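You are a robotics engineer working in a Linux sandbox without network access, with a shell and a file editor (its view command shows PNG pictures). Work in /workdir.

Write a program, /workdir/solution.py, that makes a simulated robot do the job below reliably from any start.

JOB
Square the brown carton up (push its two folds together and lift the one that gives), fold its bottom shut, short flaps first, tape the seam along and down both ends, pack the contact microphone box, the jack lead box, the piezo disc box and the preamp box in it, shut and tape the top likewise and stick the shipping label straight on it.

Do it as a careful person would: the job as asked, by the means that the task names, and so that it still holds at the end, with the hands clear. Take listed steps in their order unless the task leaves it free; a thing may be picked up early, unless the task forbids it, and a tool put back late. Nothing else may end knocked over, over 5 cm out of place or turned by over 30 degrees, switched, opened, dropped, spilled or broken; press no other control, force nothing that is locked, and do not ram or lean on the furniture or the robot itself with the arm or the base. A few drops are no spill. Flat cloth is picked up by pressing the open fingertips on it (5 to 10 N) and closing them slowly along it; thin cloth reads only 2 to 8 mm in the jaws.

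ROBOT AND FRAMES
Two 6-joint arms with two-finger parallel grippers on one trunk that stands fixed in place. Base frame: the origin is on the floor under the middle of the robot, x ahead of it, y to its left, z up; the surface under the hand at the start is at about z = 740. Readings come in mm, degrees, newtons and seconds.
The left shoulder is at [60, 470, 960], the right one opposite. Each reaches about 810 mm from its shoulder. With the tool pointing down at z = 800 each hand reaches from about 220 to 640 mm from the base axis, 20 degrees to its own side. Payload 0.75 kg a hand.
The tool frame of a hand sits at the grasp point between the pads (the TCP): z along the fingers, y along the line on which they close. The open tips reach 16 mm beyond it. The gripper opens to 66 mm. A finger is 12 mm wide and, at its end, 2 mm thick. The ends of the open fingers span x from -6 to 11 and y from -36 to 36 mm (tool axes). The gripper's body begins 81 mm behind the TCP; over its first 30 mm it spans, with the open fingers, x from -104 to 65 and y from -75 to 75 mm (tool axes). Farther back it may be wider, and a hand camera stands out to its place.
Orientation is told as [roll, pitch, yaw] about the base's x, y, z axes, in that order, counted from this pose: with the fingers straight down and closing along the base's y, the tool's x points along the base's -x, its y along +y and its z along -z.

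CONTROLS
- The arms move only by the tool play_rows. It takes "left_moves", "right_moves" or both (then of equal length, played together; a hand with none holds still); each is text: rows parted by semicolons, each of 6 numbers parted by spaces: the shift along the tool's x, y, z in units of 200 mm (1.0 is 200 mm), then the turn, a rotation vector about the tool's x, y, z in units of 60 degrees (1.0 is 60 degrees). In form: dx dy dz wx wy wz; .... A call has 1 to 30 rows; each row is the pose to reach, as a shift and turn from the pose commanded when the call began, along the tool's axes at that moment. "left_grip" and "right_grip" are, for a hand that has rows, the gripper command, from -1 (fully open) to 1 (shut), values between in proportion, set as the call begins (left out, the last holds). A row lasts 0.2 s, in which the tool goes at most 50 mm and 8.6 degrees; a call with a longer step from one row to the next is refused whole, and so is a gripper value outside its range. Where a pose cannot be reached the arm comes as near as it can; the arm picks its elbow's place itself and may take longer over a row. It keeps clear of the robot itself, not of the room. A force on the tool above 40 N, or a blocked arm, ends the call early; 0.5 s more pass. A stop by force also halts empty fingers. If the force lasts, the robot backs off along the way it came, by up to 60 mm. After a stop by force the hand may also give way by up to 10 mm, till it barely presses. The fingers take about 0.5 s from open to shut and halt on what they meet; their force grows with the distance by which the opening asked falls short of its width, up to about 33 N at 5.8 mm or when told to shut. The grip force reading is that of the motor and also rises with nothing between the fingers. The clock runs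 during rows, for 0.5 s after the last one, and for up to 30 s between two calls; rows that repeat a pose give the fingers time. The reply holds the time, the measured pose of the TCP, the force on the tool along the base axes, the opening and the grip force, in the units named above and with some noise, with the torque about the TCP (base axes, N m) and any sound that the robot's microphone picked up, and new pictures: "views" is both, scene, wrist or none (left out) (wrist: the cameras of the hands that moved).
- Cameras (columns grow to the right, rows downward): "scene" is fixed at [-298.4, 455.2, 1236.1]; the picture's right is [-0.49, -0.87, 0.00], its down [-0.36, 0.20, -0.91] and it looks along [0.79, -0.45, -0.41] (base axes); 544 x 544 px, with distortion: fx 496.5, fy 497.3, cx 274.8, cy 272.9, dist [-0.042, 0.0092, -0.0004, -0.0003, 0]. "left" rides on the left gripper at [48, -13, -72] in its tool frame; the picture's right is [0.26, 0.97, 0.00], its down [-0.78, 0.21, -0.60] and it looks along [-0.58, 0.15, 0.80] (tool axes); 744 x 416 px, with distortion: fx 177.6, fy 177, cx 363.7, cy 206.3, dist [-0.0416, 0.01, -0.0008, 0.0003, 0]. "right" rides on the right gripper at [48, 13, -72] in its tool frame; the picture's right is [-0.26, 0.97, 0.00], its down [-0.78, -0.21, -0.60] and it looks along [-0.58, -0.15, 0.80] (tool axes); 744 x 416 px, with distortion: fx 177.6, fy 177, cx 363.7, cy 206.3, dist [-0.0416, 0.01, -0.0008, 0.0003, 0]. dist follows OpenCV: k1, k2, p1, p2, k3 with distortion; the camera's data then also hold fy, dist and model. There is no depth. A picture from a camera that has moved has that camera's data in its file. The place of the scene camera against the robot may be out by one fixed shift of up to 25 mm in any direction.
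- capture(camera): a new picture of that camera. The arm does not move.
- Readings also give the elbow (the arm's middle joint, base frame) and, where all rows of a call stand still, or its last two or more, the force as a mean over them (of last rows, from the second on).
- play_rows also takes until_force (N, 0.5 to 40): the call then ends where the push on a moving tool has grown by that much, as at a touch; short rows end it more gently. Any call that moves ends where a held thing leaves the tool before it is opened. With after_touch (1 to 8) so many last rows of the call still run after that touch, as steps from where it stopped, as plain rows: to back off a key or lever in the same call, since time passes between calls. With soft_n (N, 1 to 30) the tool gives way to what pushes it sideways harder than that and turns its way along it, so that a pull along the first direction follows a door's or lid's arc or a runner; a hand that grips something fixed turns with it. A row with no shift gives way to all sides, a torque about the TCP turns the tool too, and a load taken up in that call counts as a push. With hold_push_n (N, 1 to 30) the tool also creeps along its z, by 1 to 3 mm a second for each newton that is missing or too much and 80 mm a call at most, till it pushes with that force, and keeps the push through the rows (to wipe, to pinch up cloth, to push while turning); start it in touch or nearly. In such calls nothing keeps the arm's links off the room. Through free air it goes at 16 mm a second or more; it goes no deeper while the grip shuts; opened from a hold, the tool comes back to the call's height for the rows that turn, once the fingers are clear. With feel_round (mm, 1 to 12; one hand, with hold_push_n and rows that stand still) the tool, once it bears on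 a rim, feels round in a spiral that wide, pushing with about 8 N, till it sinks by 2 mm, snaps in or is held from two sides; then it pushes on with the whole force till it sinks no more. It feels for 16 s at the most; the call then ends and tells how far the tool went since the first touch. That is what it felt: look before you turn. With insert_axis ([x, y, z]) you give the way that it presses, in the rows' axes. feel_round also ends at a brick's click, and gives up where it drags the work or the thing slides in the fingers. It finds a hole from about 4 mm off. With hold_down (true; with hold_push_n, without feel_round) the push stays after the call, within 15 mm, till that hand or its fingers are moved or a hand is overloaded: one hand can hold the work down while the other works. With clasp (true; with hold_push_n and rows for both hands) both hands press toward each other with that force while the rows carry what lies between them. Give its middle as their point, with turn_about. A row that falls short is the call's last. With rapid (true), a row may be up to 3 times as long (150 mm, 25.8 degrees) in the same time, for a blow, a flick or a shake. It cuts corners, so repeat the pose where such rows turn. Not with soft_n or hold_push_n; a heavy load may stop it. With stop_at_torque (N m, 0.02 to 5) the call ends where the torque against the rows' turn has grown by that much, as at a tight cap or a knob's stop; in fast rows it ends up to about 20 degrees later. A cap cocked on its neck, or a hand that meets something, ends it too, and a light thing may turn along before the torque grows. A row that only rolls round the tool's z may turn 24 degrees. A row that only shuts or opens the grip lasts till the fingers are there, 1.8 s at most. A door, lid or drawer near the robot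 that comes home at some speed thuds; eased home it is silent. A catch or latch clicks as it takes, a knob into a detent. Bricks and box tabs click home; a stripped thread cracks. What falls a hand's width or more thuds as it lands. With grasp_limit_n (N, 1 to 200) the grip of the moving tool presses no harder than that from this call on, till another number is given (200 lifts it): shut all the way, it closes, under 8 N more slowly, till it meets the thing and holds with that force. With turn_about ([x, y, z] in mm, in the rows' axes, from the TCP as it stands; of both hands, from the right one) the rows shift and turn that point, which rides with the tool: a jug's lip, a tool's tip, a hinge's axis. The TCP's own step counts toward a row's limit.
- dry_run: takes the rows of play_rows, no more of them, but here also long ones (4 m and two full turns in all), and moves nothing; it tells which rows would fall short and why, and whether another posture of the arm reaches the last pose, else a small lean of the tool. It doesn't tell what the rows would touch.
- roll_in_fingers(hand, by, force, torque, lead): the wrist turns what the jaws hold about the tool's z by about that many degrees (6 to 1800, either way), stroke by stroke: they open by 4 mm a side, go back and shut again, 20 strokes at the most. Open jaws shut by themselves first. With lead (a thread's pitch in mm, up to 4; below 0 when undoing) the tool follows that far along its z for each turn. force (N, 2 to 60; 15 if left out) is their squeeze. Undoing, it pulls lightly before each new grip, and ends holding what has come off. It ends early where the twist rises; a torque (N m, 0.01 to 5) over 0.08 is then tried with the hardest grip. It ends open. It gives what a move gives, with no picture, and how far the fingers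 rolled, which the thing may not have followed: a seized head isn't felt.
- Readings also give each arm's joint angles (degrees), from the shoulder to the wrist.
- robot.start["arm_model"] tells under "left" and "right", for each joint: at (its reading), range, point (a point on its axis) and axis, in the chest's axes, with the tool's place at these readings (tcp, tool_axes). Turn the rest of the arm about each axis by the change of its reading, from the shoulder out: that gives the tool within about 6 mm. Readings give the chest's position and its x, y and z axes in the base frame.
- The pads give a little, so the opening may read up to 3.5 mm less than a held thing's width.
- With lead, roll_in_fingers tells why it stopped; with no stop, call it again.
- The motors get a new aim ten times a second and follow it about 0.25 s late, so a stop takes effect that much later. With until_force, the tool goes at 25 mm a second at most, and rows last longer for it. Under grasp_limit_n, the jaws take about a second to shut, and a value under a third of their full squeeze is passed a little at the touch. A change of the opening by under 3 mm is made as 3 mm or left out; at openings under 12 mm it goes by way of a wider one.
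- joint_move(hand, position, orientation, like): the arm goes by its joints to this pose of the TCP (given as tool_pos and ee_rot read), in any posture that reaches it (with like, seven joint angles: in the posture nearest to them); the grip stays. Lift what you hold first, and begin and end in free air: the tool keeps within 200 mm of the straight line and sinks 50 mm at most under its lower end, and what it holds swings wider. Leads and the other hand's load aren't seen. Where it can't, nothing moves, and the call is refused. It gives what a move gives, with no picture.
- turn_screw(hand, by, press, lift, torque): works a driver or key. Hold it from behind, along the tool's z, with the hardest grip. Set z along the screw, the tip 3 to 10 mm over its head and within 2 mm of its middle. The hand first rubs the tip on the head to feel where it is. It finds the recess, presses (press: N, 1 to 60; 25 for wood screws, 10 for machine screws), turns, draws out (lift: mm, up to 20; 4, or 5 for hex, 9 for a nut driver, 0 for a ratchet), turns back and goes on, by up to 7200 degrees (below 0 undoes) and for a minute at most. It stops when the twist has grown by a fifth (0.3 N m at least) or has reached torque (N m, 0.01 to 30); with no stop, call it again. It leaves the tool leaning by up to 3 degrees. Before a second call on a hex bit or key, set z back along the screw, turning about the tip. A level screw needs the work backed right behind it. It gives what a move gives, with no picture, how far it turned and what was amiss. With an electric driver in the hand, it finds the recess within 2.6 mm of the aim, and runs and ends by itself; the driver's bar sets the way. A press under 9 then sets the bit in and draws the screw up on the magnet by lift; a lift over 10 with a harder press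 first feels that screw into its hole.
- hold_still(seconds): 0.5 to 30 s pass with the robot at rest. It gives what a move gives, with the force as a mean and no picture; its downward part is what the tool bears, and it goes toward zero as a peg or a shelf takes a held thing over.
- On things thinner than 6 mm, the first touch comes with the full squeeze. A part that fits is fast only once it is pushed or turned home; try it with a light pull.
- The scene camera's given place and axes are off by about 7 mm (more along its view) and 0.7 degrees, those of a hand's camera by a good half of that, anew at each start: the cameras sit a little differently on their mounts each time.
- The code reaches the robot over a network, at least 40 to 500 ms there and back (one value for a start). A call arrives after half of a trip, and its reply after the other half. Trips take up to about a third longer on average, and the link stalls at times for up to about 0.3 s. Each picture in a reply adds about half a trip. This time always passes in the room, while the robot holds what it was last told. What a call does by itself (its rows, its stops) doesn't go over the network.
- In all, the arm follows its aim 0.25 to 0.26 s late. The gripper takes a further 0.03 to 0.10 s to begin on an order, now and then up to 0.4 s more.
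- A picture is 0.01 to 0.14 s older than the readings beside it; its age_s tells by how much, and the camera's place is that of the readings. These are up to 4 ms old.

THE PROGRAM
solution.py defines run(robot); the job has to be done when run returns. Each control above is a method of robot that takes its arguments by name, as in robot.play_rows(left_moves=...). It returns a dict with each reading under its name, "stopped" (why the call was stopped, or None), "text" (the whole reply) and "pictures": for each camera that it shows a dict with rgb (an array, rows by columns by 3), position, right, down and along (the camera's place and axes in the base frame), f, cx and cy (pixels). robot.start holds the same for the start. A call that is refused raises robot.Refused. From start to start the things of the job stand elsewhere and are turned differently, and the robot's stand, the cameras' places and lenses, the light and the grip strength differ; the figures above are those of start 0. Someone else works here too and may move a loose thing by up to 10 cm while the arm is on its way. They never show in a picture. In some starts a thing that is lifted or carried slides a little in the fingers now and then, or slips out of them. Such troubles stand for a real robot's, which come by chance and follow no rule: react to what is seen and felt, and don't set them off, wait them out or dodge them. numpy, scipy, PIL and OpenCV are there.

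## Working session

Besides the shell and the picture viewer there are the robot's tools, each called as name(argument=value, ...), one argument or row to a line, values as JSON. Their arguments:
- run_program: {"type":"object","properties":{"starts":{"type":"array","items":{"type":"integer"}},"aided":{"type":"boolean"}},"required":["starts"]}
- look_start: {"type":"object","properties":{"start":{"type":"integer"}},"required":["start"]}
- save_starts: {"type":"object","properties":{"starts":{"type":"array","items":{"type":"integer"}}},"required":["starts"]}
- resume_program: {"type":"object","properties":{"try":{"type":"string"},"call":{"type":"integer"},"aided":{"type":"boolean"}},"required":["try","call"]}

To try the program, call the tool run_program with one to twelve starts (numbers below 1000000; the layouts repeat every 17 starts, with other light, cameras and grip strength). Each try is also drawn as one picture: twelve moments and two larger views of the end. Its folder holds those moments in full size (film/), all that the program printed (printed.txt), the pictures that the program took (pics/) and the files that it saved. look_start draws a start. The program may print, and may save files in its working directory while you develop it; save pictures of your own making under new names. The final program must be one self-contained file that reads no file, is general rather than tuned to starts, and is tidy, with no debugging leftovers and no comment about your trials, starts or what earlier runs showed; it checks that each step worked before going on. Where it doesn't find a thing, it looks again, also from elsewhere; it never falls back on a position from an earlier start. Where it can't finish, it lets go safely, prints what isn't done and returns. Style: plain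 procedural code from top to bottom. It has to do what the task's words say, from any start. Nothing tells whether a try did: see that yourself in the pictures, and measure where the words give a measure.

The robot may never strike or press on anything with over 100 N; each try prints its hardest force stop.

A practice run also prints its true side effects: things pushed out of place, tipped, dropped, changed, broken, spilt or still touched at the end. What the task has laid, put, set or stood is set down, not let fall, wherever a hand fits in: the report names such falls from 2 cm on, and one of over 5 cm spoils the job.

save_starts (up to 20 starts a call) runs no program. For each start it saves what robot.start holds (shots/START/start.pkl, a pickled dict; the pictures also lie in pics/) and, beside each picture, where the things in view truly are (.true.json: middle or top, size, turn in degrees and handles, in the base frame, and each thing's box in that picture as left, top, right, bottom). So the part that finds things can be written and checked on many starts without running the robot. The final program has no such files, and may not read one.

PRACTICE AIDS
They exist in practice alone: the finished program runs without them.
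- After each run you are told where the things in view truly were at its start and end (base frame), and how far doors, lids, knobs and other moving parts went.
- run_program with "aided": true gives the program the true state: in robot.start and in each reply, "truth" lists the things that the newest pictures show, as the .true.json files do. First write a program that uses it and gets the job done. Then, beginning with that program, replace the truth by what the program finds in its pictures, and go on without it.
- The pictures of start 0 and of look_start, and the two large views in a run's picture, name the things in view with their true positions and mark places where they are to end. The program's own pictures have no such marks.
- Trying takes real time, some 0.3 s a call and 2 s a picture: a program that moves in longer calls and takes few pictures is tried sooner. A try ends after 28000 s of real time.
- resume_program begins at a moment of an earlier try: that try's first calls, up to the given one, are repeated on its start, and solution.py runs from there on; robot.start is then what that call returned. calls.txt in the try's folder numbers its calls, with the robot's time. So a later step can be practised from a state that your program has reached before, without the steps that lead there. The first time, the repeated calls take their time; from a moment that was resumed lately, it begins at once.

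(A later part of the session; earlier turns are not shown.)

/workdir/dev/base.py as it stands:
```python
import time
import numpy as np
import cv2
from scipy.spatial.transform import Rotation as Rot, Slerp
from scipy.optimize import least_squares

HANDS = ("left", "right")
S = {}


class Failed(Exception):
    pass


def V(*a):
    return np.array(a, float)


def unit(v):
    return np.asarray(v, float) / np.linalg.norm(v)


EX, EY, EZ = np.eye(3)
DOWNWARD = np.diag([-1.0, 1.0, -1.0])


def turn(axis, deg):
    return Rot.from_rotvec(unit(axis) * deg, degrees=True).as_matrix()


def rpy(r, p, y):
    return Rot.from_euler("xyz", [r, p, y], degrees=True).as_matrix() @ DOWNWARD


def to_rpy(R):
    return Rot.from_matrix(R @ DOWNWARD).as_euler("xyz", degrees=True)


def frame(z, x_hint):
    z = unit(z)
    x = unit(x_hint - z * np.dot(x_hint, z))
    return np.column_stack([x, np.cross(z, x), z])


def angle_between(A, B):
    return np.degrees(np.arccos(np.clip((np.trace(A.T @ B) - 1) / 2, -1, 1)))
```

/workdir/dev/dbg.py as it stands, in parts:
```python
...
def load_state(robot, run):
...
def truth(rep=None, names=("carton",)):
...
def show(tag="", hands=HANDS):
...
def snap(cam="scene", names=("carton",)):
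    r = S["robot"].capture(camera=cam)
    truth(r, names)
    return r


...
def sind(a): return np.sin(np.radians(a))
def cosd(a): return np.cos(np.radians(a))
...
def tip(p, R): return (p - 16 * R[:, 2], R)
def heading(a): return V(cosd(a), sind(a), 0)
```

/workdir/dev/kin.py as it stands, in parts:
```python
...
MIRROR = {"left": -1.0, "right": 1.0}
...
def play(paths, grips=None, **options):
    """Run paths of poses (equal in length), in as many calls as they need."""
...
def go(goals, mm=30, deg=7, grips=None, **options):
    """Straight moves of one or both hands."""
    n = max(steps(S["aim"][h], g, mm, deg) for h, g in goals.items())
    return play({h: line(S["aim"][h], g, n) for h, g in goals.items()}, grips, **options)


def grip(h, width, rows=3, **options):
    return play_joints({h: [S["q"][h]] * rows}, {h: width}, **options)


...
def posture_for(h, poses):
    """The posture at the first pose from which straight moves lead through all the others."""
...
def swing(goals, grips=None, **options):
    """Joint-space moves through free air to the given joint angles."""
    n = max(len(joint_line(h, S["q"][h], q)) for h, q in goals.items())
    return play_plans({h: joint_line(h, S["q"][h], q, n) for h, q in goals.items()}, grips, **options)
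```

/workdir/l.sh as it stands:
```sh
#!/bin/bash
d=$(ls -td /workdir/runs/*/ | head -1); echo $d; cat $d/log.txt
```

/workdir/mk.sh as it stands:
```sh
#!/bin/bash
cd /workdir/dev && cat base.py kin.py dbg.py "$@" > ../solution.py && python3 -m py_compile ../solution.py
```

```bash
cd /workdir; ./l.sh
```

```text
/workdir/runs/028_start2/
a (-10,-10) t=91.4  | l [380,104,968] off [0,-1,-7] F [8,-8,0] w 2.4 | r [420,-124,973] off [0,0,-2] F [9,8,3] w 2.4
   truth: Kb=-0 Kw=92 brown carton [325, -20, 864] yaw -78.0 tilt 90 fb=-0 lb=-9 lt=-1 lw=88 rb=-9 rt=1 rw=88
   M [0.45, -0.14, -0.08] [-0.35, 0.17, 0.0]
a (-20,-20) t=93.7  | l [377,114,967] off [-1,-1,-5] F [7,-9,1] w 2.4 | r [421,-135,970] off [-1,1,-2] F [9,6,4] w 2.4
   truth: Kb=-0 Kw=92 brown carton [324, -20, 864] yaw -78.0 tilt 90 fb=-0 lb=-18 lt=-1 lw=88 rb=-19 rt=1 rw=88
   M [0.4, 0.24, -0.07] [-0.36, 0.17, 0.13]
a (-40,-40) t=95.9  | l [373,135,956] off [-1,-1,-5] F [6,-5,0] w 2.4 | r [425,-155,959] off [-1,1,-1] F [8,4,2] w 2.4
   truth: Kb=-0 Kw=92 brown carton [324, -19, 864] yaw -78.0 tilt 90 fb=-0 lb=-38 lt=-1 lw=88 rb=-39 rt=1 rw=88
   M [0.3, 0.26, -0.31] [-0.23, 0.22, 0.31]
a (-20,10) t=98.4  | l [377,117,968] off [-1,1,-3] F [-5,6,-3] w 2.4 | r [415,-101,974] off [-1,0,-1] F [-8,-9,-2] w 2.4
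   truth: Kb=-0 Kw=92 brown carton [325, -18, 866] yaw -78.0 tilt 90 fb=-0 lb=-19 lt=-1 lw=88 rb=9 rt=1 rw=88
   M [-0.16, -0.05, 0.01] [0.33, -0.21, 0.03]
```

```bash
cd /workdir; cat > dev/e17.py <<'EOF'
def run(robot):
    load_state(robot, "026_start2")
    phi = 100
    def fork(h, a, r, width, lean=0):
        s = -MIRROR[h]
        w = s * heading(phi)
        f, n = EZ * cosd(a) - w * sind(a), w * cosd(a) + EZ * sind(a)
        up, side = EZ * cosd(lean) - w * sind(lean), w * cosd(lean) + EZ * sind(lean)
        return (V(400, -10, 908) + 103 * w + r * f + 3 * n - side * width / 2 + 16 * up, frame(-up, heading(phi + 90)))
    grip("right", 50)
    for a, lean in ((0, 0), (6, 0), (12, 0), (20, 0), (35, 0), (60, 0), (90, 0)):
        go({"right": fork("right", a, 55, 50, lean)}, mm=4, views="scene"); show("a %s" % (a,), ["right"]); truth()
    p, R = S["aim"]["right"]
    go({"right": (p + V(0, -10, 80), R)}, mm=8, views="scene"); show("off"); truth()
    robot.hold_still(seconds=10); snap()
EOF
./mk.sh e17.py
```

```text
(no output)
```

resume_program(
  try="026_start2",
  call=45,
  aided=true,
)

```text
start 2: the program ran to its end; ended at 115 s after 11 calls; force stops 0; side effects: pk carton left bottom is still touched; pk carton right bottom is still touched; picture: runs/029_start2/film.png
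truly, at the start (base frame, mm): contact microphone box middle [626.0, 345.0, 767.0], turned 122.0 degrees; brown carton inside top [432.0, 85.0, 818.0], turned -90.0 degrees; jack lead box middle [378.0, 418.0, 765.0], turned 158.0 degrees; piezo disc box middle [503.0, 290.0, 763.0], turned -22.0 degrees; preamp box middle [370.0, 242.0, 762.0], turned 78.0 degrees; shipping label middle [504.0, -426.0, 815.0], turned -98.0 degrees; brown carton back bottom flap middle [388.0, -65.0, 751.0], turned to 0.0 degrees (shut 90.0, open 0.0); brown carton front bottom flap middle [388.0, 85.0, 742.0], turned to 0.0 degrees (shut 90.0, open 0.0); brown carton left bottom flap middle [392.0, 115.0, 748.0], turned to 0.0 degrees (shut 90.0, open 0.0); order board middle [503.0, 354.0, 744.0], turned -93.0 degrees; brown carton back wall middle [475.0, -65.0, 751.0], turned to 178.0 degrees (shut 90.0, open 0.0); brown carton left wall middle [475.0, 115.0, 748.0], turned to 2.0 degrees (shut 90.0, open 0.0); brown carton left top flap middle [557.0, 115.0, 748.0], turned to 0.0 degrees (shut 90.0, open 0.0); brown carton back top flap middle [561.0, -65.0, 751.0], turned to 0.0 degrees (shut 90.0, open 0.0); brown carton front top flap middle [561.0, 85.0, 742.0], turned to 0.0 degrees (shut 90.0, open 0.0); red tape gun middle [498.0, -258.0, 769.0], turned 6.0 degrees
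truly, at the end (base frame, mm): brown carton middle [336.0, -22.0, 880.0], turned -77.0 degrees; contact microphone box middle [626.0, 345.0, 767.0], turned 122.0 degrees; brown carton inside top [410.0, -8.0, 924.0], turned -77.0 degrees; jack lead box middle [378.0, 418.0, 765.0], turned 158.0 degrees; piezo disc box middle [503.0, 290.0, 763.0], turned -22.0 degrees; preamp box middle [365.0, 241.0, 762.0], turned 78.0 degrees; shipping label middle [504.0, -426.0, 815.0], turned -98.0 degrees; brown carton left bottom flap middle [386.0, 93.0, 973.0], turned to -6.6 degrees (shut 90.0, open 0.0); brown carton right bottom flap middle [429.0, -90.0, 945.0], turned to 48.4 degrees (shut 90.0, open 0.0); brown carton front bottom flap middle [335.0, -29.0, 966.0], turned to -0.2 degrees (shut 90.0, open 0.0); brown carton back bottom flap middle [487.0, -1.0, 970.0], turned to -1.0 degrees (shut 90.0, open 0.0); brown carton left wall middle [388.0, 96.0, 890.0], turned to 87.7 degrees (shut 90.0, open 0.0); brown carton right wall middle [435.0, -112.0, 873.0], turned to 87.7 degrees (shut 90.0, open 0.0); brown carton back wall middle [487.0, 6.0, 884.0], turned to 92.3 degrees (shut 90.0, open 0.0); brown carton left top flap middle [388.0, 104.0, 808.0], turned to -1.2 degrees (shut 90.0, open 0.0); brown carton right top flap middle [435.0, -104.0, 791.0], turned to 1.0 degrees (shut 90.0, open 0.0)
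truly, parts that move: brown carton back bottom flap turns from 90 (shut) to 0 (open) degrees: 0 at the start, -1 to 0 on the way, -1 at the end; brown carton front bottom flap turns from 90 (shut) to 0 (open) degrees: 0 at the start, -0.2 to 0 on the way, -0.2 at the end; brown carton left bottom flap turns from 90 (shut) to 0 (open) degrees: 0 at the start, -6.6 to 1.2 on the way, -6.6 at the end; brown carton back wall turns from 90 (shut) to 0 (open) degrees: 178 at the start, 45 to 178 on the way, 92.3 at the end; brown carton left wall turns from 90 (shut) to 0 (open) degrees: 2 at the start, 2 to 135 on the way, 87.7 at the end; brown carton left top flap turns from 90 (shut) to 0 (open) degrees: 0 at the start, -1.2 to 0 on the way, -1.2 at the end; brown carton back top flap turns from 90 (shut) to 0 (open) degrees: 0 at the start, 0 to 0.6 on the way, 0.6 at the end; brown carton front top flap turns from 90 (shut) to 0 (open) degrees: 0 at the start, 0 to 0 on the way, 0 at the end
state /workdir/runs/026_start2/state_00089.2.pkl time 89.2
```

```bash
cd /workdir; ./l.sh
```

```text
/workdir/runs/029_start2/
a 0 t=92.6  | r [415,-91,979] off [1,-1,0] F [-9,-10,-3] w 50.2
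   truth: Kb=-0 Kw=92 brown carton [327, -20, 866] yaw -78.0 tilt 90 fb=-0 lb=-1 lt=-1 lw=88 rb=1 rt=1 rw=88
a 6 t=93.7  | r [418,-89,978] off [4,-5,-1] F [-9,-11,-4] w 50.5
   truth: Kb=-0 Kw=93 brown carton [328, -19, 866] yaw -78.0 tilt 90 fb=-0 lb=-1 lt=-1 lw=87 rb=2 rt=1 rw=87
a 12 t=94.8  | r [418,-85,978] off [6,-7,-1] F [-10,-11,-3] w 50.5
   truth: Kb=-0 Kw=93 brown carton [329, -19, 866] yaw -78.0 tilt 90 fb=-0 lb=-0 lt=-1 lw=87 rb=5 rt=1 rw=87
a 20 t=95.8  | r [418,-80,977] off [7,-9,1] F [-8,-12,-1] w 50.8
   truth: Kb=-0 Kw=93 brown carton [330, -17, 866] yaw -77.0 tilt 90 fb=-0 lb=-0 lt=-1 lw=87 rb=10 rt=1 rw=87
a 35 t=97.3  | r [419,-69,975] off [10,-11,4] F [-8,-13,0] w 51.0
   truth: Kb=-0 Kw=93 brown carton [331, -16, 865] yaw -77.0 tilt 90 fb=-0 lb=0 lt=-1 lw=87 rb=19 rt=1 rw=87
a 60 t=99.1  | r [415,-48,960] off [10,-7,6] F [-8,-14,4] w 50.5
   truth: Kb=-0 Kw=94 brown carton [331, -15, 865] yaw -77.0 tilt 90 fb=-0 lb=0 lt=-1 lw=86 rb=46 rt=1 rw=86
a 90 t=101.4  | r [413,-40,931] off [9,-7,4] F [4,0,8] w 50.5
   truth: Kb=-1 Kt=1 Kw=93 brown carton [331, -14, 864] yaw -78.0 tilt 90 fb=-0 lb=1 lw=87 rb=82 rt=1 rw=87
off t=104.3  | l [387,91,996] off [5,-2,20] F [-1,2,19] w 2.4 | r [407,-49,979] off [3,-7,-28] F [-16,-17,-25] w 50.5
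   truth: Kb=-1 Kw=92 brown carton [335, -22, 880] yaw -77.0 tilt 89 fb=-0 lb=-7 lt=-1 lw=88 rb=49 rt=1 rw=88
   truth: Kb=-1 Kw=92 brown carton [336, -22, 880] yaw -77.0 tilt 88 fb=-0 lb=-7 lt=-1 lw=88 rb=48 rt=1 rw=88
```

```bash
cd /workdir; tail -4 runs/029_start2/calls.txt
cat > dev/e18.py <<'EOF'
def run(robot):
    load_state(robot, "029_start2")
    c, w = V(403, -7, 908), -heading(102)
    p, R = S["aim"]["right"]
    go({"right": (p + 60 * w + V(0, 0, 30), R)}, mm=8)
    go({"right": (p + 70 * w + V(0, 0, 100), R)}, mm=12, views="scene"); show("off"); truth()
    def fold(w, a, r, pitch, off=4):
        f, n = EZ * cosd(a) - w * sind(a), w * cosd(a) + EZ * sind(a)
        R = frame(-w * cosd(pitch) - EZ * sind(pitch), w)
        return tip(c + 105 * w + r * f + off * n, R)
    swing({"right": posture_for("right", [fold(w, 0, 90, 50, 10), fold(w, 135, 40, 65)])}, grips={"right": 0}); show("out")
    def arc(keys):
        keys = np.array(keys, float)
        ps = [fold(w, *(keys[k - 1] + (keys[k] - keys[k - 1]) * t)) for k in range(1, len(keys)) for t in np.linspace(0, 1, 7)[1:]]
        play({"right": ps}, views="scene"); show("arc %s" % keys[-1], ["right"]); truth()
    arc([(0, 90, 50, 10), (30, 55, 50, 4), (90, 50, 52, 4), (110, 48, 60, 4)])
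    arc([(110, 48, 60, 4), (50, 50, 52, 4)])
    arc([(50, 50, 52, 4), (90, 50, 52, 4), (135, 42, 65, 4)])
    arc([(135, 42, 65, 4), (70, 42, 60, 10)])
    robot.hold_still(seconds=15); snap()
EOF
./mk.sh e18.py
```

```text
53 101.4 s play_rows
54 104.3 s play_rows
55 114.9 s hold_still
56 115.0 s capture
```

resume_program(
  try="029_start2",
  call=53,
  aided=true,
)

```text
start 2: the program ran to its end; ended at 137 s after 9 calls; force stops 0; side effects: pk carton left bottom is still touched; pk carton right bottom is still touched; picture: runs/030_start2/film.png
truly, at the start (base frame, mm): contact microphone box middle [626.0, 345.0, 767.0], turned 122.0 degrees; brown carton inside top [432.0, 85.0, 818.0], turned -90.0 degrees; jack lead box middle [378.0, 418.0, 765.0], turned 158.0 degrees; piezo disc box middle [503.0, 290.0, 763.0], turned -22.0 degrees; preamp box middle [370.0, 242.0, 762.0], turned 78.0 degrees; shipping label middle [504.0, -426.0, 815.0], turned -98.0 degrees; brown carton back bottom flap middle [388.0, -65.0, 751.0], turned to 0.0 degrees (shut 90.0, open 0.0); brown carton front bottom flap middle [388.0, 85.0, 742.0], turned to 0.0 degrees (shut 90.0, open 0.0); brown carton left bottom flap middle [392.0, 115.0, 748.0], turned to 0.0 degrees (shut 90.0, open 0.0); order board middle [503.0, 354.0, 744.0], turned -93.0 degrees; brown carton back wall middle [475.0, -65.0, 751.0], turned to 178.0 degrees (shut 90.0, open 0.0); brown carton left wall middle [475.0, 115.0, 748.0], turned to 2.0 degrees (shut 90.0, open 0.0); brown carton left top flap middle [557.0, 115.0, 748.0], turned to 0.0 degrees (shut 90.0, open 0.0); brown carton back top flap middle [561.0, -65.0, 751.0], turned to 0.0 degrees (shut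 90.0, open 0.0); brown carton front top flap middle [561.0, 85.0, 742.0], turned to 0.0 degrees (shut 90.0, open 0.0); red tape gun middle [498.0, -258.0, 769.0], turned 6.0 degrees
truly, at the end (base frame, mm): brown carton middle [329.0, -19.0, 864.0], turned -78.0 degrees; contact microphone box middle [626.0, 345.0, 767.0], turned 122.0 degrees; brown carton inside top [404.0, -3.0, 906.0], turned -78.0 degrees; jack lead box middle [378.0, 418.0, 765.0], turned 158.0 degrees; piezo disc box middle [503.0, 290.0, 763.0], turned -22.0 degrees; preamp box middle [365.0, 241.0, 762.0], turned 78.0 degrees; shipping label middle [504.0, -426.0, 815.0], turned -98.0 degrees; brown carton right bottom flap middle [421.0, -77.0, 926.0], turned to 62.3 degrees (shut 90.0, open 0.0); brown carton left bottom flap middle [382.0, 98.0, 947.0], turned to 0.6 degrees (shut 90.0, open 0.0); brown carton right wall middle [427.0, -110.0, 864.0], turned to 87.3 degrees (shut 90.0, open 0.0); brown carton back bottom flap middle [481.0, 7.0, 951.0], turned to -1.5 degrees (shut 90.0, open 0.0); brown carton left wall middle [382.0, 99.0, 864.0], turned to 87.3 degrees (shut 90.0, open 0.0); brown carton front bottom flap middle [329.0, -19.0, 951.0], turned to -0.2 degrees (shut 90.0, open 0.0); brown carton back wall middle [480.0, 7.0, 864.0], turned to 92.7 degrees (shut 90.0, open 0.0); brown carton right top flap middle [427.0, -109.0, 782.0], turned to 1.0 degrees (shut 90.0, open 0.0); brown carton left top flap middle [382.0, 100.0, 782.0], turned to -1.2 degrees (shut 90.0, open 0.0)
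truly, parts that move: brown carton back bottom flap turns from 90 (shut) to 0 (open) degrees: 0 at the start, -1.5 to 0 on the way, -1.5 at the end; brown carton front bottom flap turns from 90 (shut) to 0 (open) degrees: 0 at the start, -0.3 to 0 on the way, -0.2 at the end; brown carton left bottom flap turns from 90 (shut) to 0 (open) degrees: 0 at the start, -1.4 to 1.2 on the way, 0.6 at the end; brown carton back wall turns from 90 (shut) to 0 (open) degrees: 178 at the start, 45 to 178 on the way, 92.7 at the end; brown carton left wall turns from 90 (shut) to 0 (open) degrees: 2 at the start, 2 to 135 on the way, 87.3 at the end; brown carton left top flap turns from 90 (shut) to 0 (open) degrees: 0 at the start, -1.2 to 0 on the way, -1.2 at the end; brown carton back top flap turns from 90 (shut) to 0 (open) degrees: 0 at the start, 0 to 0.7 on the way, 0.5 at the end; brown carton front top flap turns from 90 (shut) to 0 (open) degrees: 0 at the start, 0 to 1.4 on the way, 1.4 at the end
state /workdir/runs/029_start2/state_00101.4.pkl time 101.4
```

```bash
cd /workdir; ./l.sh
```

```text
/workdir/runs/030_start2/
off t=105.7  | l [383,94,971] off [1,1,-5] F [-2,2,-1] w 2.4 | r [419,-103,1024] off [1,-2,-3] F [-9,-9,-5] w 50.2
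   truth: Kb=-1 Kw=92 brown carton [327, -19, 865] yaw -78.0 tilt 90 fb=-0 ft=1 lb=0 lt=-1 lw=88 rb=31 rw=88
out t=109.8  | l [383,94,971] off [1,1,-5] F [-1,1,0] w 2.4 | r [430,-131,1005] off [1,-2,-5] F [11,5,0] w 0.0
arc [110.  48.  60.   4.] t=114.0  | r [416,-68,914] off [-1,4,5] F [-7,-4,4] w 0.0
   truth: Kb=-2 Kt=1 Kw=92 brown carton [328, -19, 865] yaw -77.0 tilt 90 fb=-0 lb=0 lw=88 rb=107 rt=1 rw=88
arc [50. 50. 52.  4.] t=115.9  | r [418,-86,950] off [-2,-1,-6] F [9,7,-2] w 0.0
   truth: Kb=-2 Kw=93 brown carton [328, -19, 865] yaw -77.0 tilt 90 fb=-0 lb=0 lt=-1 lw=87 rb=54 rt=1 rw=87
arc [135.  42.  65.   4.] t=119.0  | r [418,-73,920] off [-2,11,24] F [-6,-6,19] w 0.0
   truth: Kb=-2 Kt=0 Kw=93 brown carton [331, -16, 864] yaw -78.0 tilt 90 fb=-0 lb=0 lw=87 rb=101 rt=1 rw=87
arc [70. 42. 60. 10.] t=120.8  | r [418,-81,941] off [-1,1,-5] F [7,6,-1] w 0.0
   truth: Kb=-2 Kw=93 brown carton [329, -18, 864] yaw -78.0 tilt 90 fb=-0 lb=1 lt=-1 lw=87 rb=67 rt=1 rw=87
   truth: Kb=-2 Kw=93 brown carton [329, -19, 864] yaw -78.0 tilt 90 fb=-0 lb=1 lt=-1 lw=87 rb=62 rt=1 rw=87
```

```bash
cd /workdir
cat > dev/e19.py <<'EOF'
def run(robot):
    load_state(robot, "030_start2")
    def finger(c, w, which, a, r, width, lean):
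        """which = 1: outer finger on the flap; -1: inner finger"""
        f, n = EZ * cosd(a) - w * sind(a), w * cosd(a) + EZ * sind(a)
        up, side = EZ * cosd(lean) + w * sind(lean), w * cosd(lean) - EZ * sind(lean)
        return (c + 105 * w + r * f + 4 * n - which * side * width / 2 + 16 * up, frame(-up, heading(192)))
    def arc(h, c, w, which, keys, n=6, **kw):
        keys = np.array(keys, float)
        ps = [finger(c, w, which, *(keys[k - 1] + (keys[k] - keys[k - 1]) * t)) for k in range(1, len(keys)) for t in np.linspace(0, 1, n + 1)[1:]]
        play({h: ps}, views="scene", **kw); show("arc %s" % keys[-1], [h]); truth()
    c, w = V(403, -5, 908), -heading(102)
    go({"right": finger(c, w, -1, 5, 85, 66, 25)}, grips={"right": 66}, mm=15); show("out")
    arc("right", c, w, -1, [(5, 85, 66, 25), (25, 52, 66, 25), (90, 46, 66, 25), (125, 40, 66, 25)])
    arc("right", c, w, -1, [(125, 40, 66, 25), (145, 35, 28, 25)], n=3, grips={"right": 28})
    arc("right", c, w, -1, [(145, 35, 28, 25), (125, 40, 66, 25)], n=3, grips={"right": 66})
    arc("right", c, w, -1, [(125, 40, 66, 25), (70, 50, 66, 25), (30, 85, 66, 25)])
    robot.hold_still(seconds=15); snap()
EOF
./mk.sh e19.py
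```

```text
(no output)
```

resume_program(
  try="030_start2",
  call=55,
  aided=true,
)

```text
start 2: the program ran to its end; ended at 133 s after 7 calls; force stops 0; side effects: pk carton left bottom is still touched; picture: runs/031_start2/film.png
truly, at the start (base frame, mm): contact microphone box middle [626.0, 345.0, 767.0], turned 122.0 degrees; brown carton inside top [432.0, 85.0, 818.0], turned -90.0 degrees; jack lead box middle [378.0, 418.0, 765.0], turned 158.0 degrees; piezo disc box middle [503.0, 290.0, 763.0], turned -22.0 degrees; preamp box middle [370.0, 242.0, 762.0], turned 78.0 degrees; shipping label middle [504.0, -426.0, 815.0], turned -98.0 degrees; brown carton back bottom flap middle [388.0, -65.0, 751.0], turned to 0.0 degrees (shut 90.0, open 0.0); brown carton front bottom flap middle [388.0, 85.0, 742.0], turned to 0.0 degrees (shut 90.0, open 0.0); brown carton left bottom flap middle [392.0, 115.0, 748.0], turned to 0.0 degrees (shut 90.0, open 0.0); order board middle [503.0, 354.0, 744.0], turned -93.0 degrees; brown carton back wall middle [475.0, -65.0, 751.0], turned to 178.0 degrees (shut 90.0, open 0.0); brown carton left wall middle [475.0, 115.0, 748.0], turned to 2.0 degrees (shut 90.0, open 0.0); brown carton left top flap middle [557.0, 115.0, 748.0], turned to 0.0 degrees (shut 90.0, open 0.0); brown carton back top flap middle [561.0, -65.0, 751.0], turned to 0.0 degrees (shut 90.0, open 0.0); brown carton front top flap middle [561.0, 85.0, 742.0], turned to 0.0 degrees (shut 90.0, open 0.0); red tape gun middle [498.0, -258.0, 769.0], turned 6.0 degrees
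truly, at the end (base frame, mm): brown carton middle [327.0, -19.0, 864.0], turned -78.0 degrees; contact microphone box middle [626.0, 345.0, 767.0], turned 122.0 degrees; brown carton inside top [402.0, -3.0, 906.0], turned -78.0 degrees; jack lead box middle [378.0, 418.0, 765.0], turned 158.0 degrees; piezo disc box middle [503.0, 290.0, 763.0], turned -22.0 degrees; preamp box middle [365.0, 241.0, 762.0], turned 78.0 degrees; shipping label middle [504.0, -426.0, 815.0], turned -98.0 degrees; brown carton left bottom flap middle [381.0, 98.0, 947.0], turned to 0.2 degrees (shut 90.0, open 0.0); brown carton right bottom flap middle [420.0, -74.0, 918.0], turned to 75.7 degrees (shut 90.0, open 0.0); brown carton left wall middle [381.0, 98.0, 865.0], turned to 87.4 degrees (shut 90.0, open 0.0); brown carton right wall middle [426.0, -111.0, 864.0], turned to 87.4 degrees (shut 90.0, open 0.0); brown carton back bottom flap middle [480.0, 7.0, 951.0], turned to -1.1 degrees (shut 90.0, open 0.0); brown carton front bottom flap middle [327.0, -20.0, 951.0], turned to -0.2 degrees (shut 90.0, open 0.0); brown carton back wall middle [479.0, 7.0, 864.0], turned to 92.6 degrees (shut 90.0, open 0.0); brown carton left top flap middle [380.0, 99.0, 782.0], turned to -1.2 degrees (shut 90.0, open 0.0); brown carton right top flap middle [426.0, -110.0, 782.0], turned to 1.0 degrees (shut 90.0, open 0.0)
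truly, parts that move: brown carton back bottom flap turns from 90 (shut) to 0 (open) degrees: 0 at the start, -1.1 to 0 on the way, -1.1 at the end; brown carton front bottom flap turns from 90 (shut) to 0 (open) degrees: 0 at the start, -0.2 to 0 on the way, -0.2 at the end; brown carton left bottom flap turns from 90 (shut) to 0 (open) degrees: 0 at the start, 0 to 1.2 on the way, 0.2 at the end; brown carton back wall turns from 90 (shut) to 0 (open) degrees: 178 at the start, 92.3 to 178 on the way, 92.6 at the end; brown carton left wall turns from 90 (shut) to 0 (open) degrees: 2 at the start, 2 to 87.7 on the way, 87.4 at the end; brown carton left top flap turns from 90 (shut) to 0 (open) degrees: 0 at the start, -1.2 to 0 on the way, -1.2 at the end; brown carton back top flap turns from 90 (shut) to 0 (open) degrees: 0 at the start, -0.2 to 0.6 on the way, -0.2 at the end; brown carton front top flap turns from 90 (shut) to 0 (open) degrees: 0 at the start, 0 to 1.4 on the way, 1.4 at the end
state /workdir/runs/030_start2/state_00105.7.pkl time 105.7
```

```bash
cd /workdir; ./l.sh
```

```text
/workdir/runs/031_start2/
out t=107.2  | l [383,94,971] off [1,1,-5] F [-2,1,0] w 2.4 | r [434,-143,987] off [2,-3,-7] F [11,7,0] w 65.9
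arc [125.  40.  66.  25.] t=111.4  | r [421,-101,892] off [-4,8,3] F [2,4,6] w 65.9
   truth: Kb=-1 Kt=-0 Kw=92 brown carton [326, -21, 865] yaw -78.0 tilt 90 fb=-0 lb=-0 lw=88 rb=108 rt=1 rw=88
   !! stopped in row 3 (right hand): the held thing left the tool; the commanded pose is now the measured one
arc [145.  35.  28.  25.] t=113.0 stopped in row 3 (right hand): the held thing left the tool; the comma | r [427,-108,888] off [0,0,0] F [4,2,1] w 27.5
   truth: Kb=-1 Kt=-0 Kw=93 brown carton [328, -19, 865] yaw -77.0 tilt 90 fb=-0 lb=0 lw=87 rb=142 rt=1 rw=87
arc [125.  40.  66.  25.] t=114.3  | r [426,-109,887] off [0,1,-2] F [8,6,-1] w 65.9
   truth: Kb=-1 Kt=-0 Kw=93 brown carton [328, -20, 864] yaw -78.0 tilt 90 fb=-0 lb=0 lw=87 rb=118 rt=1 rw=87
arc [30. 85. 66. 25.] t=117.4  | r [425,-107,977] off [1,-2,-7] F [2,1,-4] w 65.6
   truth: Kb=-1 Kw=93 brown carton [327, -20, 864] yaw -78.0 tilt 90 fb=-0 lb=0 lt=-1 lw=87 rb=76 rt=1 rw=87
   truth: Kb=-1 Kw=93 brown carton [327, -19, 864] yaw -78.0 tilt 90 fb=-0 lb=0 lt=-1 lw=87 rb=76 rt=1 rw=87
```

```bash
cd /workdir; tail -6 runs/031_start2/calls.txt
cat > dev/e20.py <<'EOF'
def finger(c, w, which, a, r, width, lean, xdir):
    """which = 1: outer finger on the flap; -1: inner finger"""
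    f, n = EZ * cosd(a) - w * sind(a), w * cosd(a) + EZ * sind(a)
    up, side = EZ * cosd(lean) + w * sind(lean), w * cosd(lean) - EZ * sind(lean)
    return (c + 105 * w + r * f + 4 * n - which * side * width / 2 + 16 * up, frame(-up, xdir))

def arc(h, c, w, which, keys, xdir, n=6, **kw):
    keys = np.array(keys, float)
    ps = [finger(c, w, which, *(keys[k - 1] + (keys[k] - keys[k - 1]) * t), xdir) for k in range(1, len(keys)) for t in np.linspace(0, 1, n + 1)[1:]]
    play({h: ps}, views="scene", **kw); show("arc %s" % keys[-1], [h]); truth()

def run(robot):
    load_state(robot, "031_start2")
    c, w, xd = V(403, -5, 908), -heading(102), heading(192)
    for hold, width, a, r in ((5, 28, 145, 35), (0, 20, 156, 32), (0, 14, 164, 26)):
        go({"right": finger(c, w, -1, a, r, width, 22, xd)}, mm=3)
        grip("right", width, views="scene"); show("w %d" % width, ["right"]); truth()
        if hold: robot.hold_still(seconds=hold)
        grip("right", 66)
        arc("right", c, w, -1, [(125, 40, 66, 25), (70, 50, 66, 25), (50, 60, 66, 25)], xd, n=4)
        arc("right", c, w, -1, [(50, 60, 66, 25), (90, 46, 66, 25), (125, 40, 66, 25)], xd, n=4)
EOF
./mk.sh e20.py
```

```text
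57 111.4 s play_rows
58 113.0 s play_rows
59 114.3 s play_rows
60 117.4 s play_rows
61 133.0 s hold_still
62 133.1 s capture
```

resume_program(
  try="031_start2",
  call=57,
  aided=true,
)

```text
start 2: the program ran to its end; ended at 143 s after 16 calls; force stops 0; side effects: pk carton left bottom is still touched; pk carton right bottom is still touched; picture: runs/032_start2/film.png
truly, at the start (base frame, mm): contact microphone box middle [626.0, 345.0, 767.0], turned 122.0 degrees; brown carton inside top [432.0, 85.0, 818.0], turned -90.0 degrees; jack lead box middle [378.0, 418.0, 765.0], turned 158.0 degrees; piezo disc box middle [503.0, 290.0, 763.0], turned -22.0 degrees; preamp box middle [370.0, 242.0, 762.0], turned 78.0 degrees; shipping label middle [504.0, -426.0, 815.0], turned -98.0 degrees; brown carton back bottom flap middle [388.0, -65.0, 751.0], turned to 0.0 degrees (shut 90.0, open 0.0); brown carton front bottom flap middle [388.0, 85.0, 742.0], turned to 0.0 degrees (shut 90.0, open 0.0); brown carton left bottom flap middle [392.0, 115.0, 748.0], turned to 0.0 degrees (shut 90.0, open 0.0); order board middle [503.0, 354.0, 744.0], turned -93.0 degrees; brown carton back wall middle [475.0, -65.0, 751.0], turned to 178.0 degrees (shut 90.0, open 0.0); brown carton left wall middle [475.0, 115.0, 748.0], turned to 2.0 degrees (shut 90.0, open 0.0); brown carton left top flap middle [557.0, 115.0, 748.0], turned to 0.0 degrees (shut 90.0, open 0.0); brown carton back top flap middle [561.0, -65.0, 751.0], turned to 0.0 degrees (shut 90.0, open 0.0); brown carton front top flap middle [561.0, 85.0, 742.0], turned to 0.0 degrees (shut 90.0, open 0.0); red tape gun middle [498.0, -258.0, 769.0], turned 6.0 degrees
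truly, at the end (base frame, mm): brown carton middle [330.0, -17.0, 864.0], turned -77.0 degrees; contact microphone box middle [626.0, 345.0, 767.0], turned 122.0 degrees; brown carton inside top [405.0, 0.0, 906.0], turned -77.0 degrees; jack lead box middle [378.0, 418.0, 765.0], turned 158.0 degrees; piezo disc box middle [503.0, 290.0, 763.0], turned -22.0 degrees; preamp box middle [365.0, 241.0, 762.0], turned 78.0 degrees; shipping label middle [504.0, -426.0, 815.0], turned -98.0 degrees; brown carton left bottom flap middle [382.0, 100.0, 946.0], turned to 0.5 degrees (shut 90.0, open 0.0); brown carton right wall middle [429.0, -108.0, 864.0], turned to 87.2 degrees (shut 90.0, open 0.0); brown carton right bottom flap middle [423.0, -74.0, 892.0], turned to 114.7 degrees (shut 90.0, open 0.0); brown carton left wall middle [382.0, 100.0, 864.0], turned to 87.2 degrees (shut 90.0, open 0.0); brown carton right top flap middle [429.0, -107.0, 782.0], turned to 1.0 degrees (shut 90.0, open 0.0); brown carton back wall middle [481.0, 10.0, 864.0], turned to 92.8 degrees (shut 90.0, open 0.0); brown carton front bottom flap middle [330.0, -17.0, 950.0], turned to -0.2 degrees (shut 90.0, open 0.0); brown carton back bottom flap middle [482.0, 10.0, 950.0], turned to -1.1 degrees (shut 90.0, open 0.0); brown carton back top flap middle [481.0, 10.0, 778.0], turned to 0.5 degrees (shut 90.0, open 0.0)
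truly, parts that move: brown carton back bottom flap turns from 90 (shut) to 0 (open) degrees: 0 at the start, -1.1 to 0 on the way, -1.1 at the end; brown carton front bottom flap turns from 90 (shut) to 0 (open) degrees: 0 at the start, -0.2 to 0 on the way, -0.2 at the end; brown carton left bottom flap turns from 90 (shut) to 0 (open) degrees: 0 at the start, -0.2 to 1.6 on the way, 0.5 at the end; brown carton back wall turns from 90 (shut) to 0 (open) degrees: 178 at the start, 92.2 to 178 on the way, 92.8 at the end; brown carton left wall turns from 90 (shut) to 0 (open) degrees: 2 at the start, 2 to 87.8 on the way, 87.2 at the end; brown carton left top flap turns from 90 (shut) to 0 (open) degrees: 0 at the start, -1.2 to 0 on the way, -1.2 at the end; brown carton back top flap turns from 90 (shut) to 0 (open) degrees: 0 at the start, -0.2 to 0.6 on the way, 0.5 at the end; brown carton front top flap turns from 90 (shut) to 0 (open) degrees: 0 at the start, 0 to 1.4 on the way, 1.4 at the end
state /workdir/runs/031_start2/state_00111.4.pkl time 111.4
```

```bash
cd /workdir; ./l.sh
```

```text
/workdir/runs/032_start2/
   !! stopped in row 2 (right hand): the held thing left the tool; the commanded pose is now the measured one
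w 28 t=114.5 stopped in row 2 (right hand): the held thing left the tool; the comma | r [426,-105,891] off [0,0,0] F [4,2,0] w 27.8
   truth: Kb=-1 Kt=1 Kw=92 brown carton [328, -18, 864] yaw -78.0 tilt 90 fb=-0 lb=1 lw=88 rb=140 rt=1 rw=88
arc [50. 60. 66. 25.] t=123.6  | r [424,-103,945] off [1,-2,-5] F [1,1,-5] w 65.6
   truth: Kb=-1 Kw=92 brown carton [328, -18, 864] yaw -78.0 tilt 90 fb=-0 lb=0 lt=-1 lw=88 rb=83 rt=1 rw=88
arc [125.  40.  66.  25.] t=125.9  | r [423,-104,890] off [-2,5,2] F [1,2,4] w 65.9
   truth: Kb=-1 Kt=1 Kw=92 brown carton [328, -19, 864] yaw -78.0 tilt 90 fb=-0 lb=0 lw=88 rb=113 rt=1 rw=88
   !! stopped in row 1 (right hand): the held thing left the tool; the commanded pose is now the measured one
w 20 t=128.1 stopped in row 1 (right hand): the held thing left the tool; the comma | r [427,-108,890] off [0,0,0] F [0,0,1] w 20.0
   truth: Kb=-1 Kt=1 Kw=93 brown carton [330, -17, 865] yaw -77.0 tilt 90 fb=-0 lb=1 lw=87 rb=152 rt=1 rw=87
arc [50. 60. 66. 25.] t=131.6  | r [423,-101,945] off [0,0,-6] F [1,1,-4] w 65.9
   truth: Kb=-1 Kw=93 brown carton [330, -17, 864] yaw -77.0 tilt 90 fb=-0 lb=1 lt=-1 lw=87 rb=103 rt=1 rw=87
arc [125.  40.  66.  25.] t=133.8  | r [424,-106,890] off [-1,3,1] F [2,3,3] w 65.9
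   truth: Kb=-1 Kt=0 Kw=93 brown carton [329, -18, 864] yaw -77.0 tilt 90 fb=-0 lb=1 lw=87 rb=115 rt=1 rw=87
w 14 t=136.7  | r [426,-110,897] off [1,-1,1] F [-3,-2,0] w 14.6
   truth: Kb=-1 Kt=0 Kw=93 brown carton [331, -17, 865] yaw -77.0 tilt 90 fb=-0 lb=2 lw=87 rb=156 rt=1 rw=87
arc [50. 60. 66. 25.] t=140.6  | r [423,-102,945] off [0,-1,-6] F [2,2,-4] w 65.9
   truth: Kb=-1 Kw=93 brown carton [330, -17, 864] yaw -77.0 tilt 90 fb=-0 lb=0 lt=-1 lw=87 rb=110 rt=1 rw=87
arc [125.  40.  66.  25.] t=143.0  | r [423,-106,890] off [-2,3,1] F [1,2,4] w 65.9
   truth: Kb=-1 Kt=0 Kw=93 brown carton [330, -17, 864] yaw -77.0 tilt 90 fb=-0 lb=0 lw=87 rb=115 rt=1 rw=87
```

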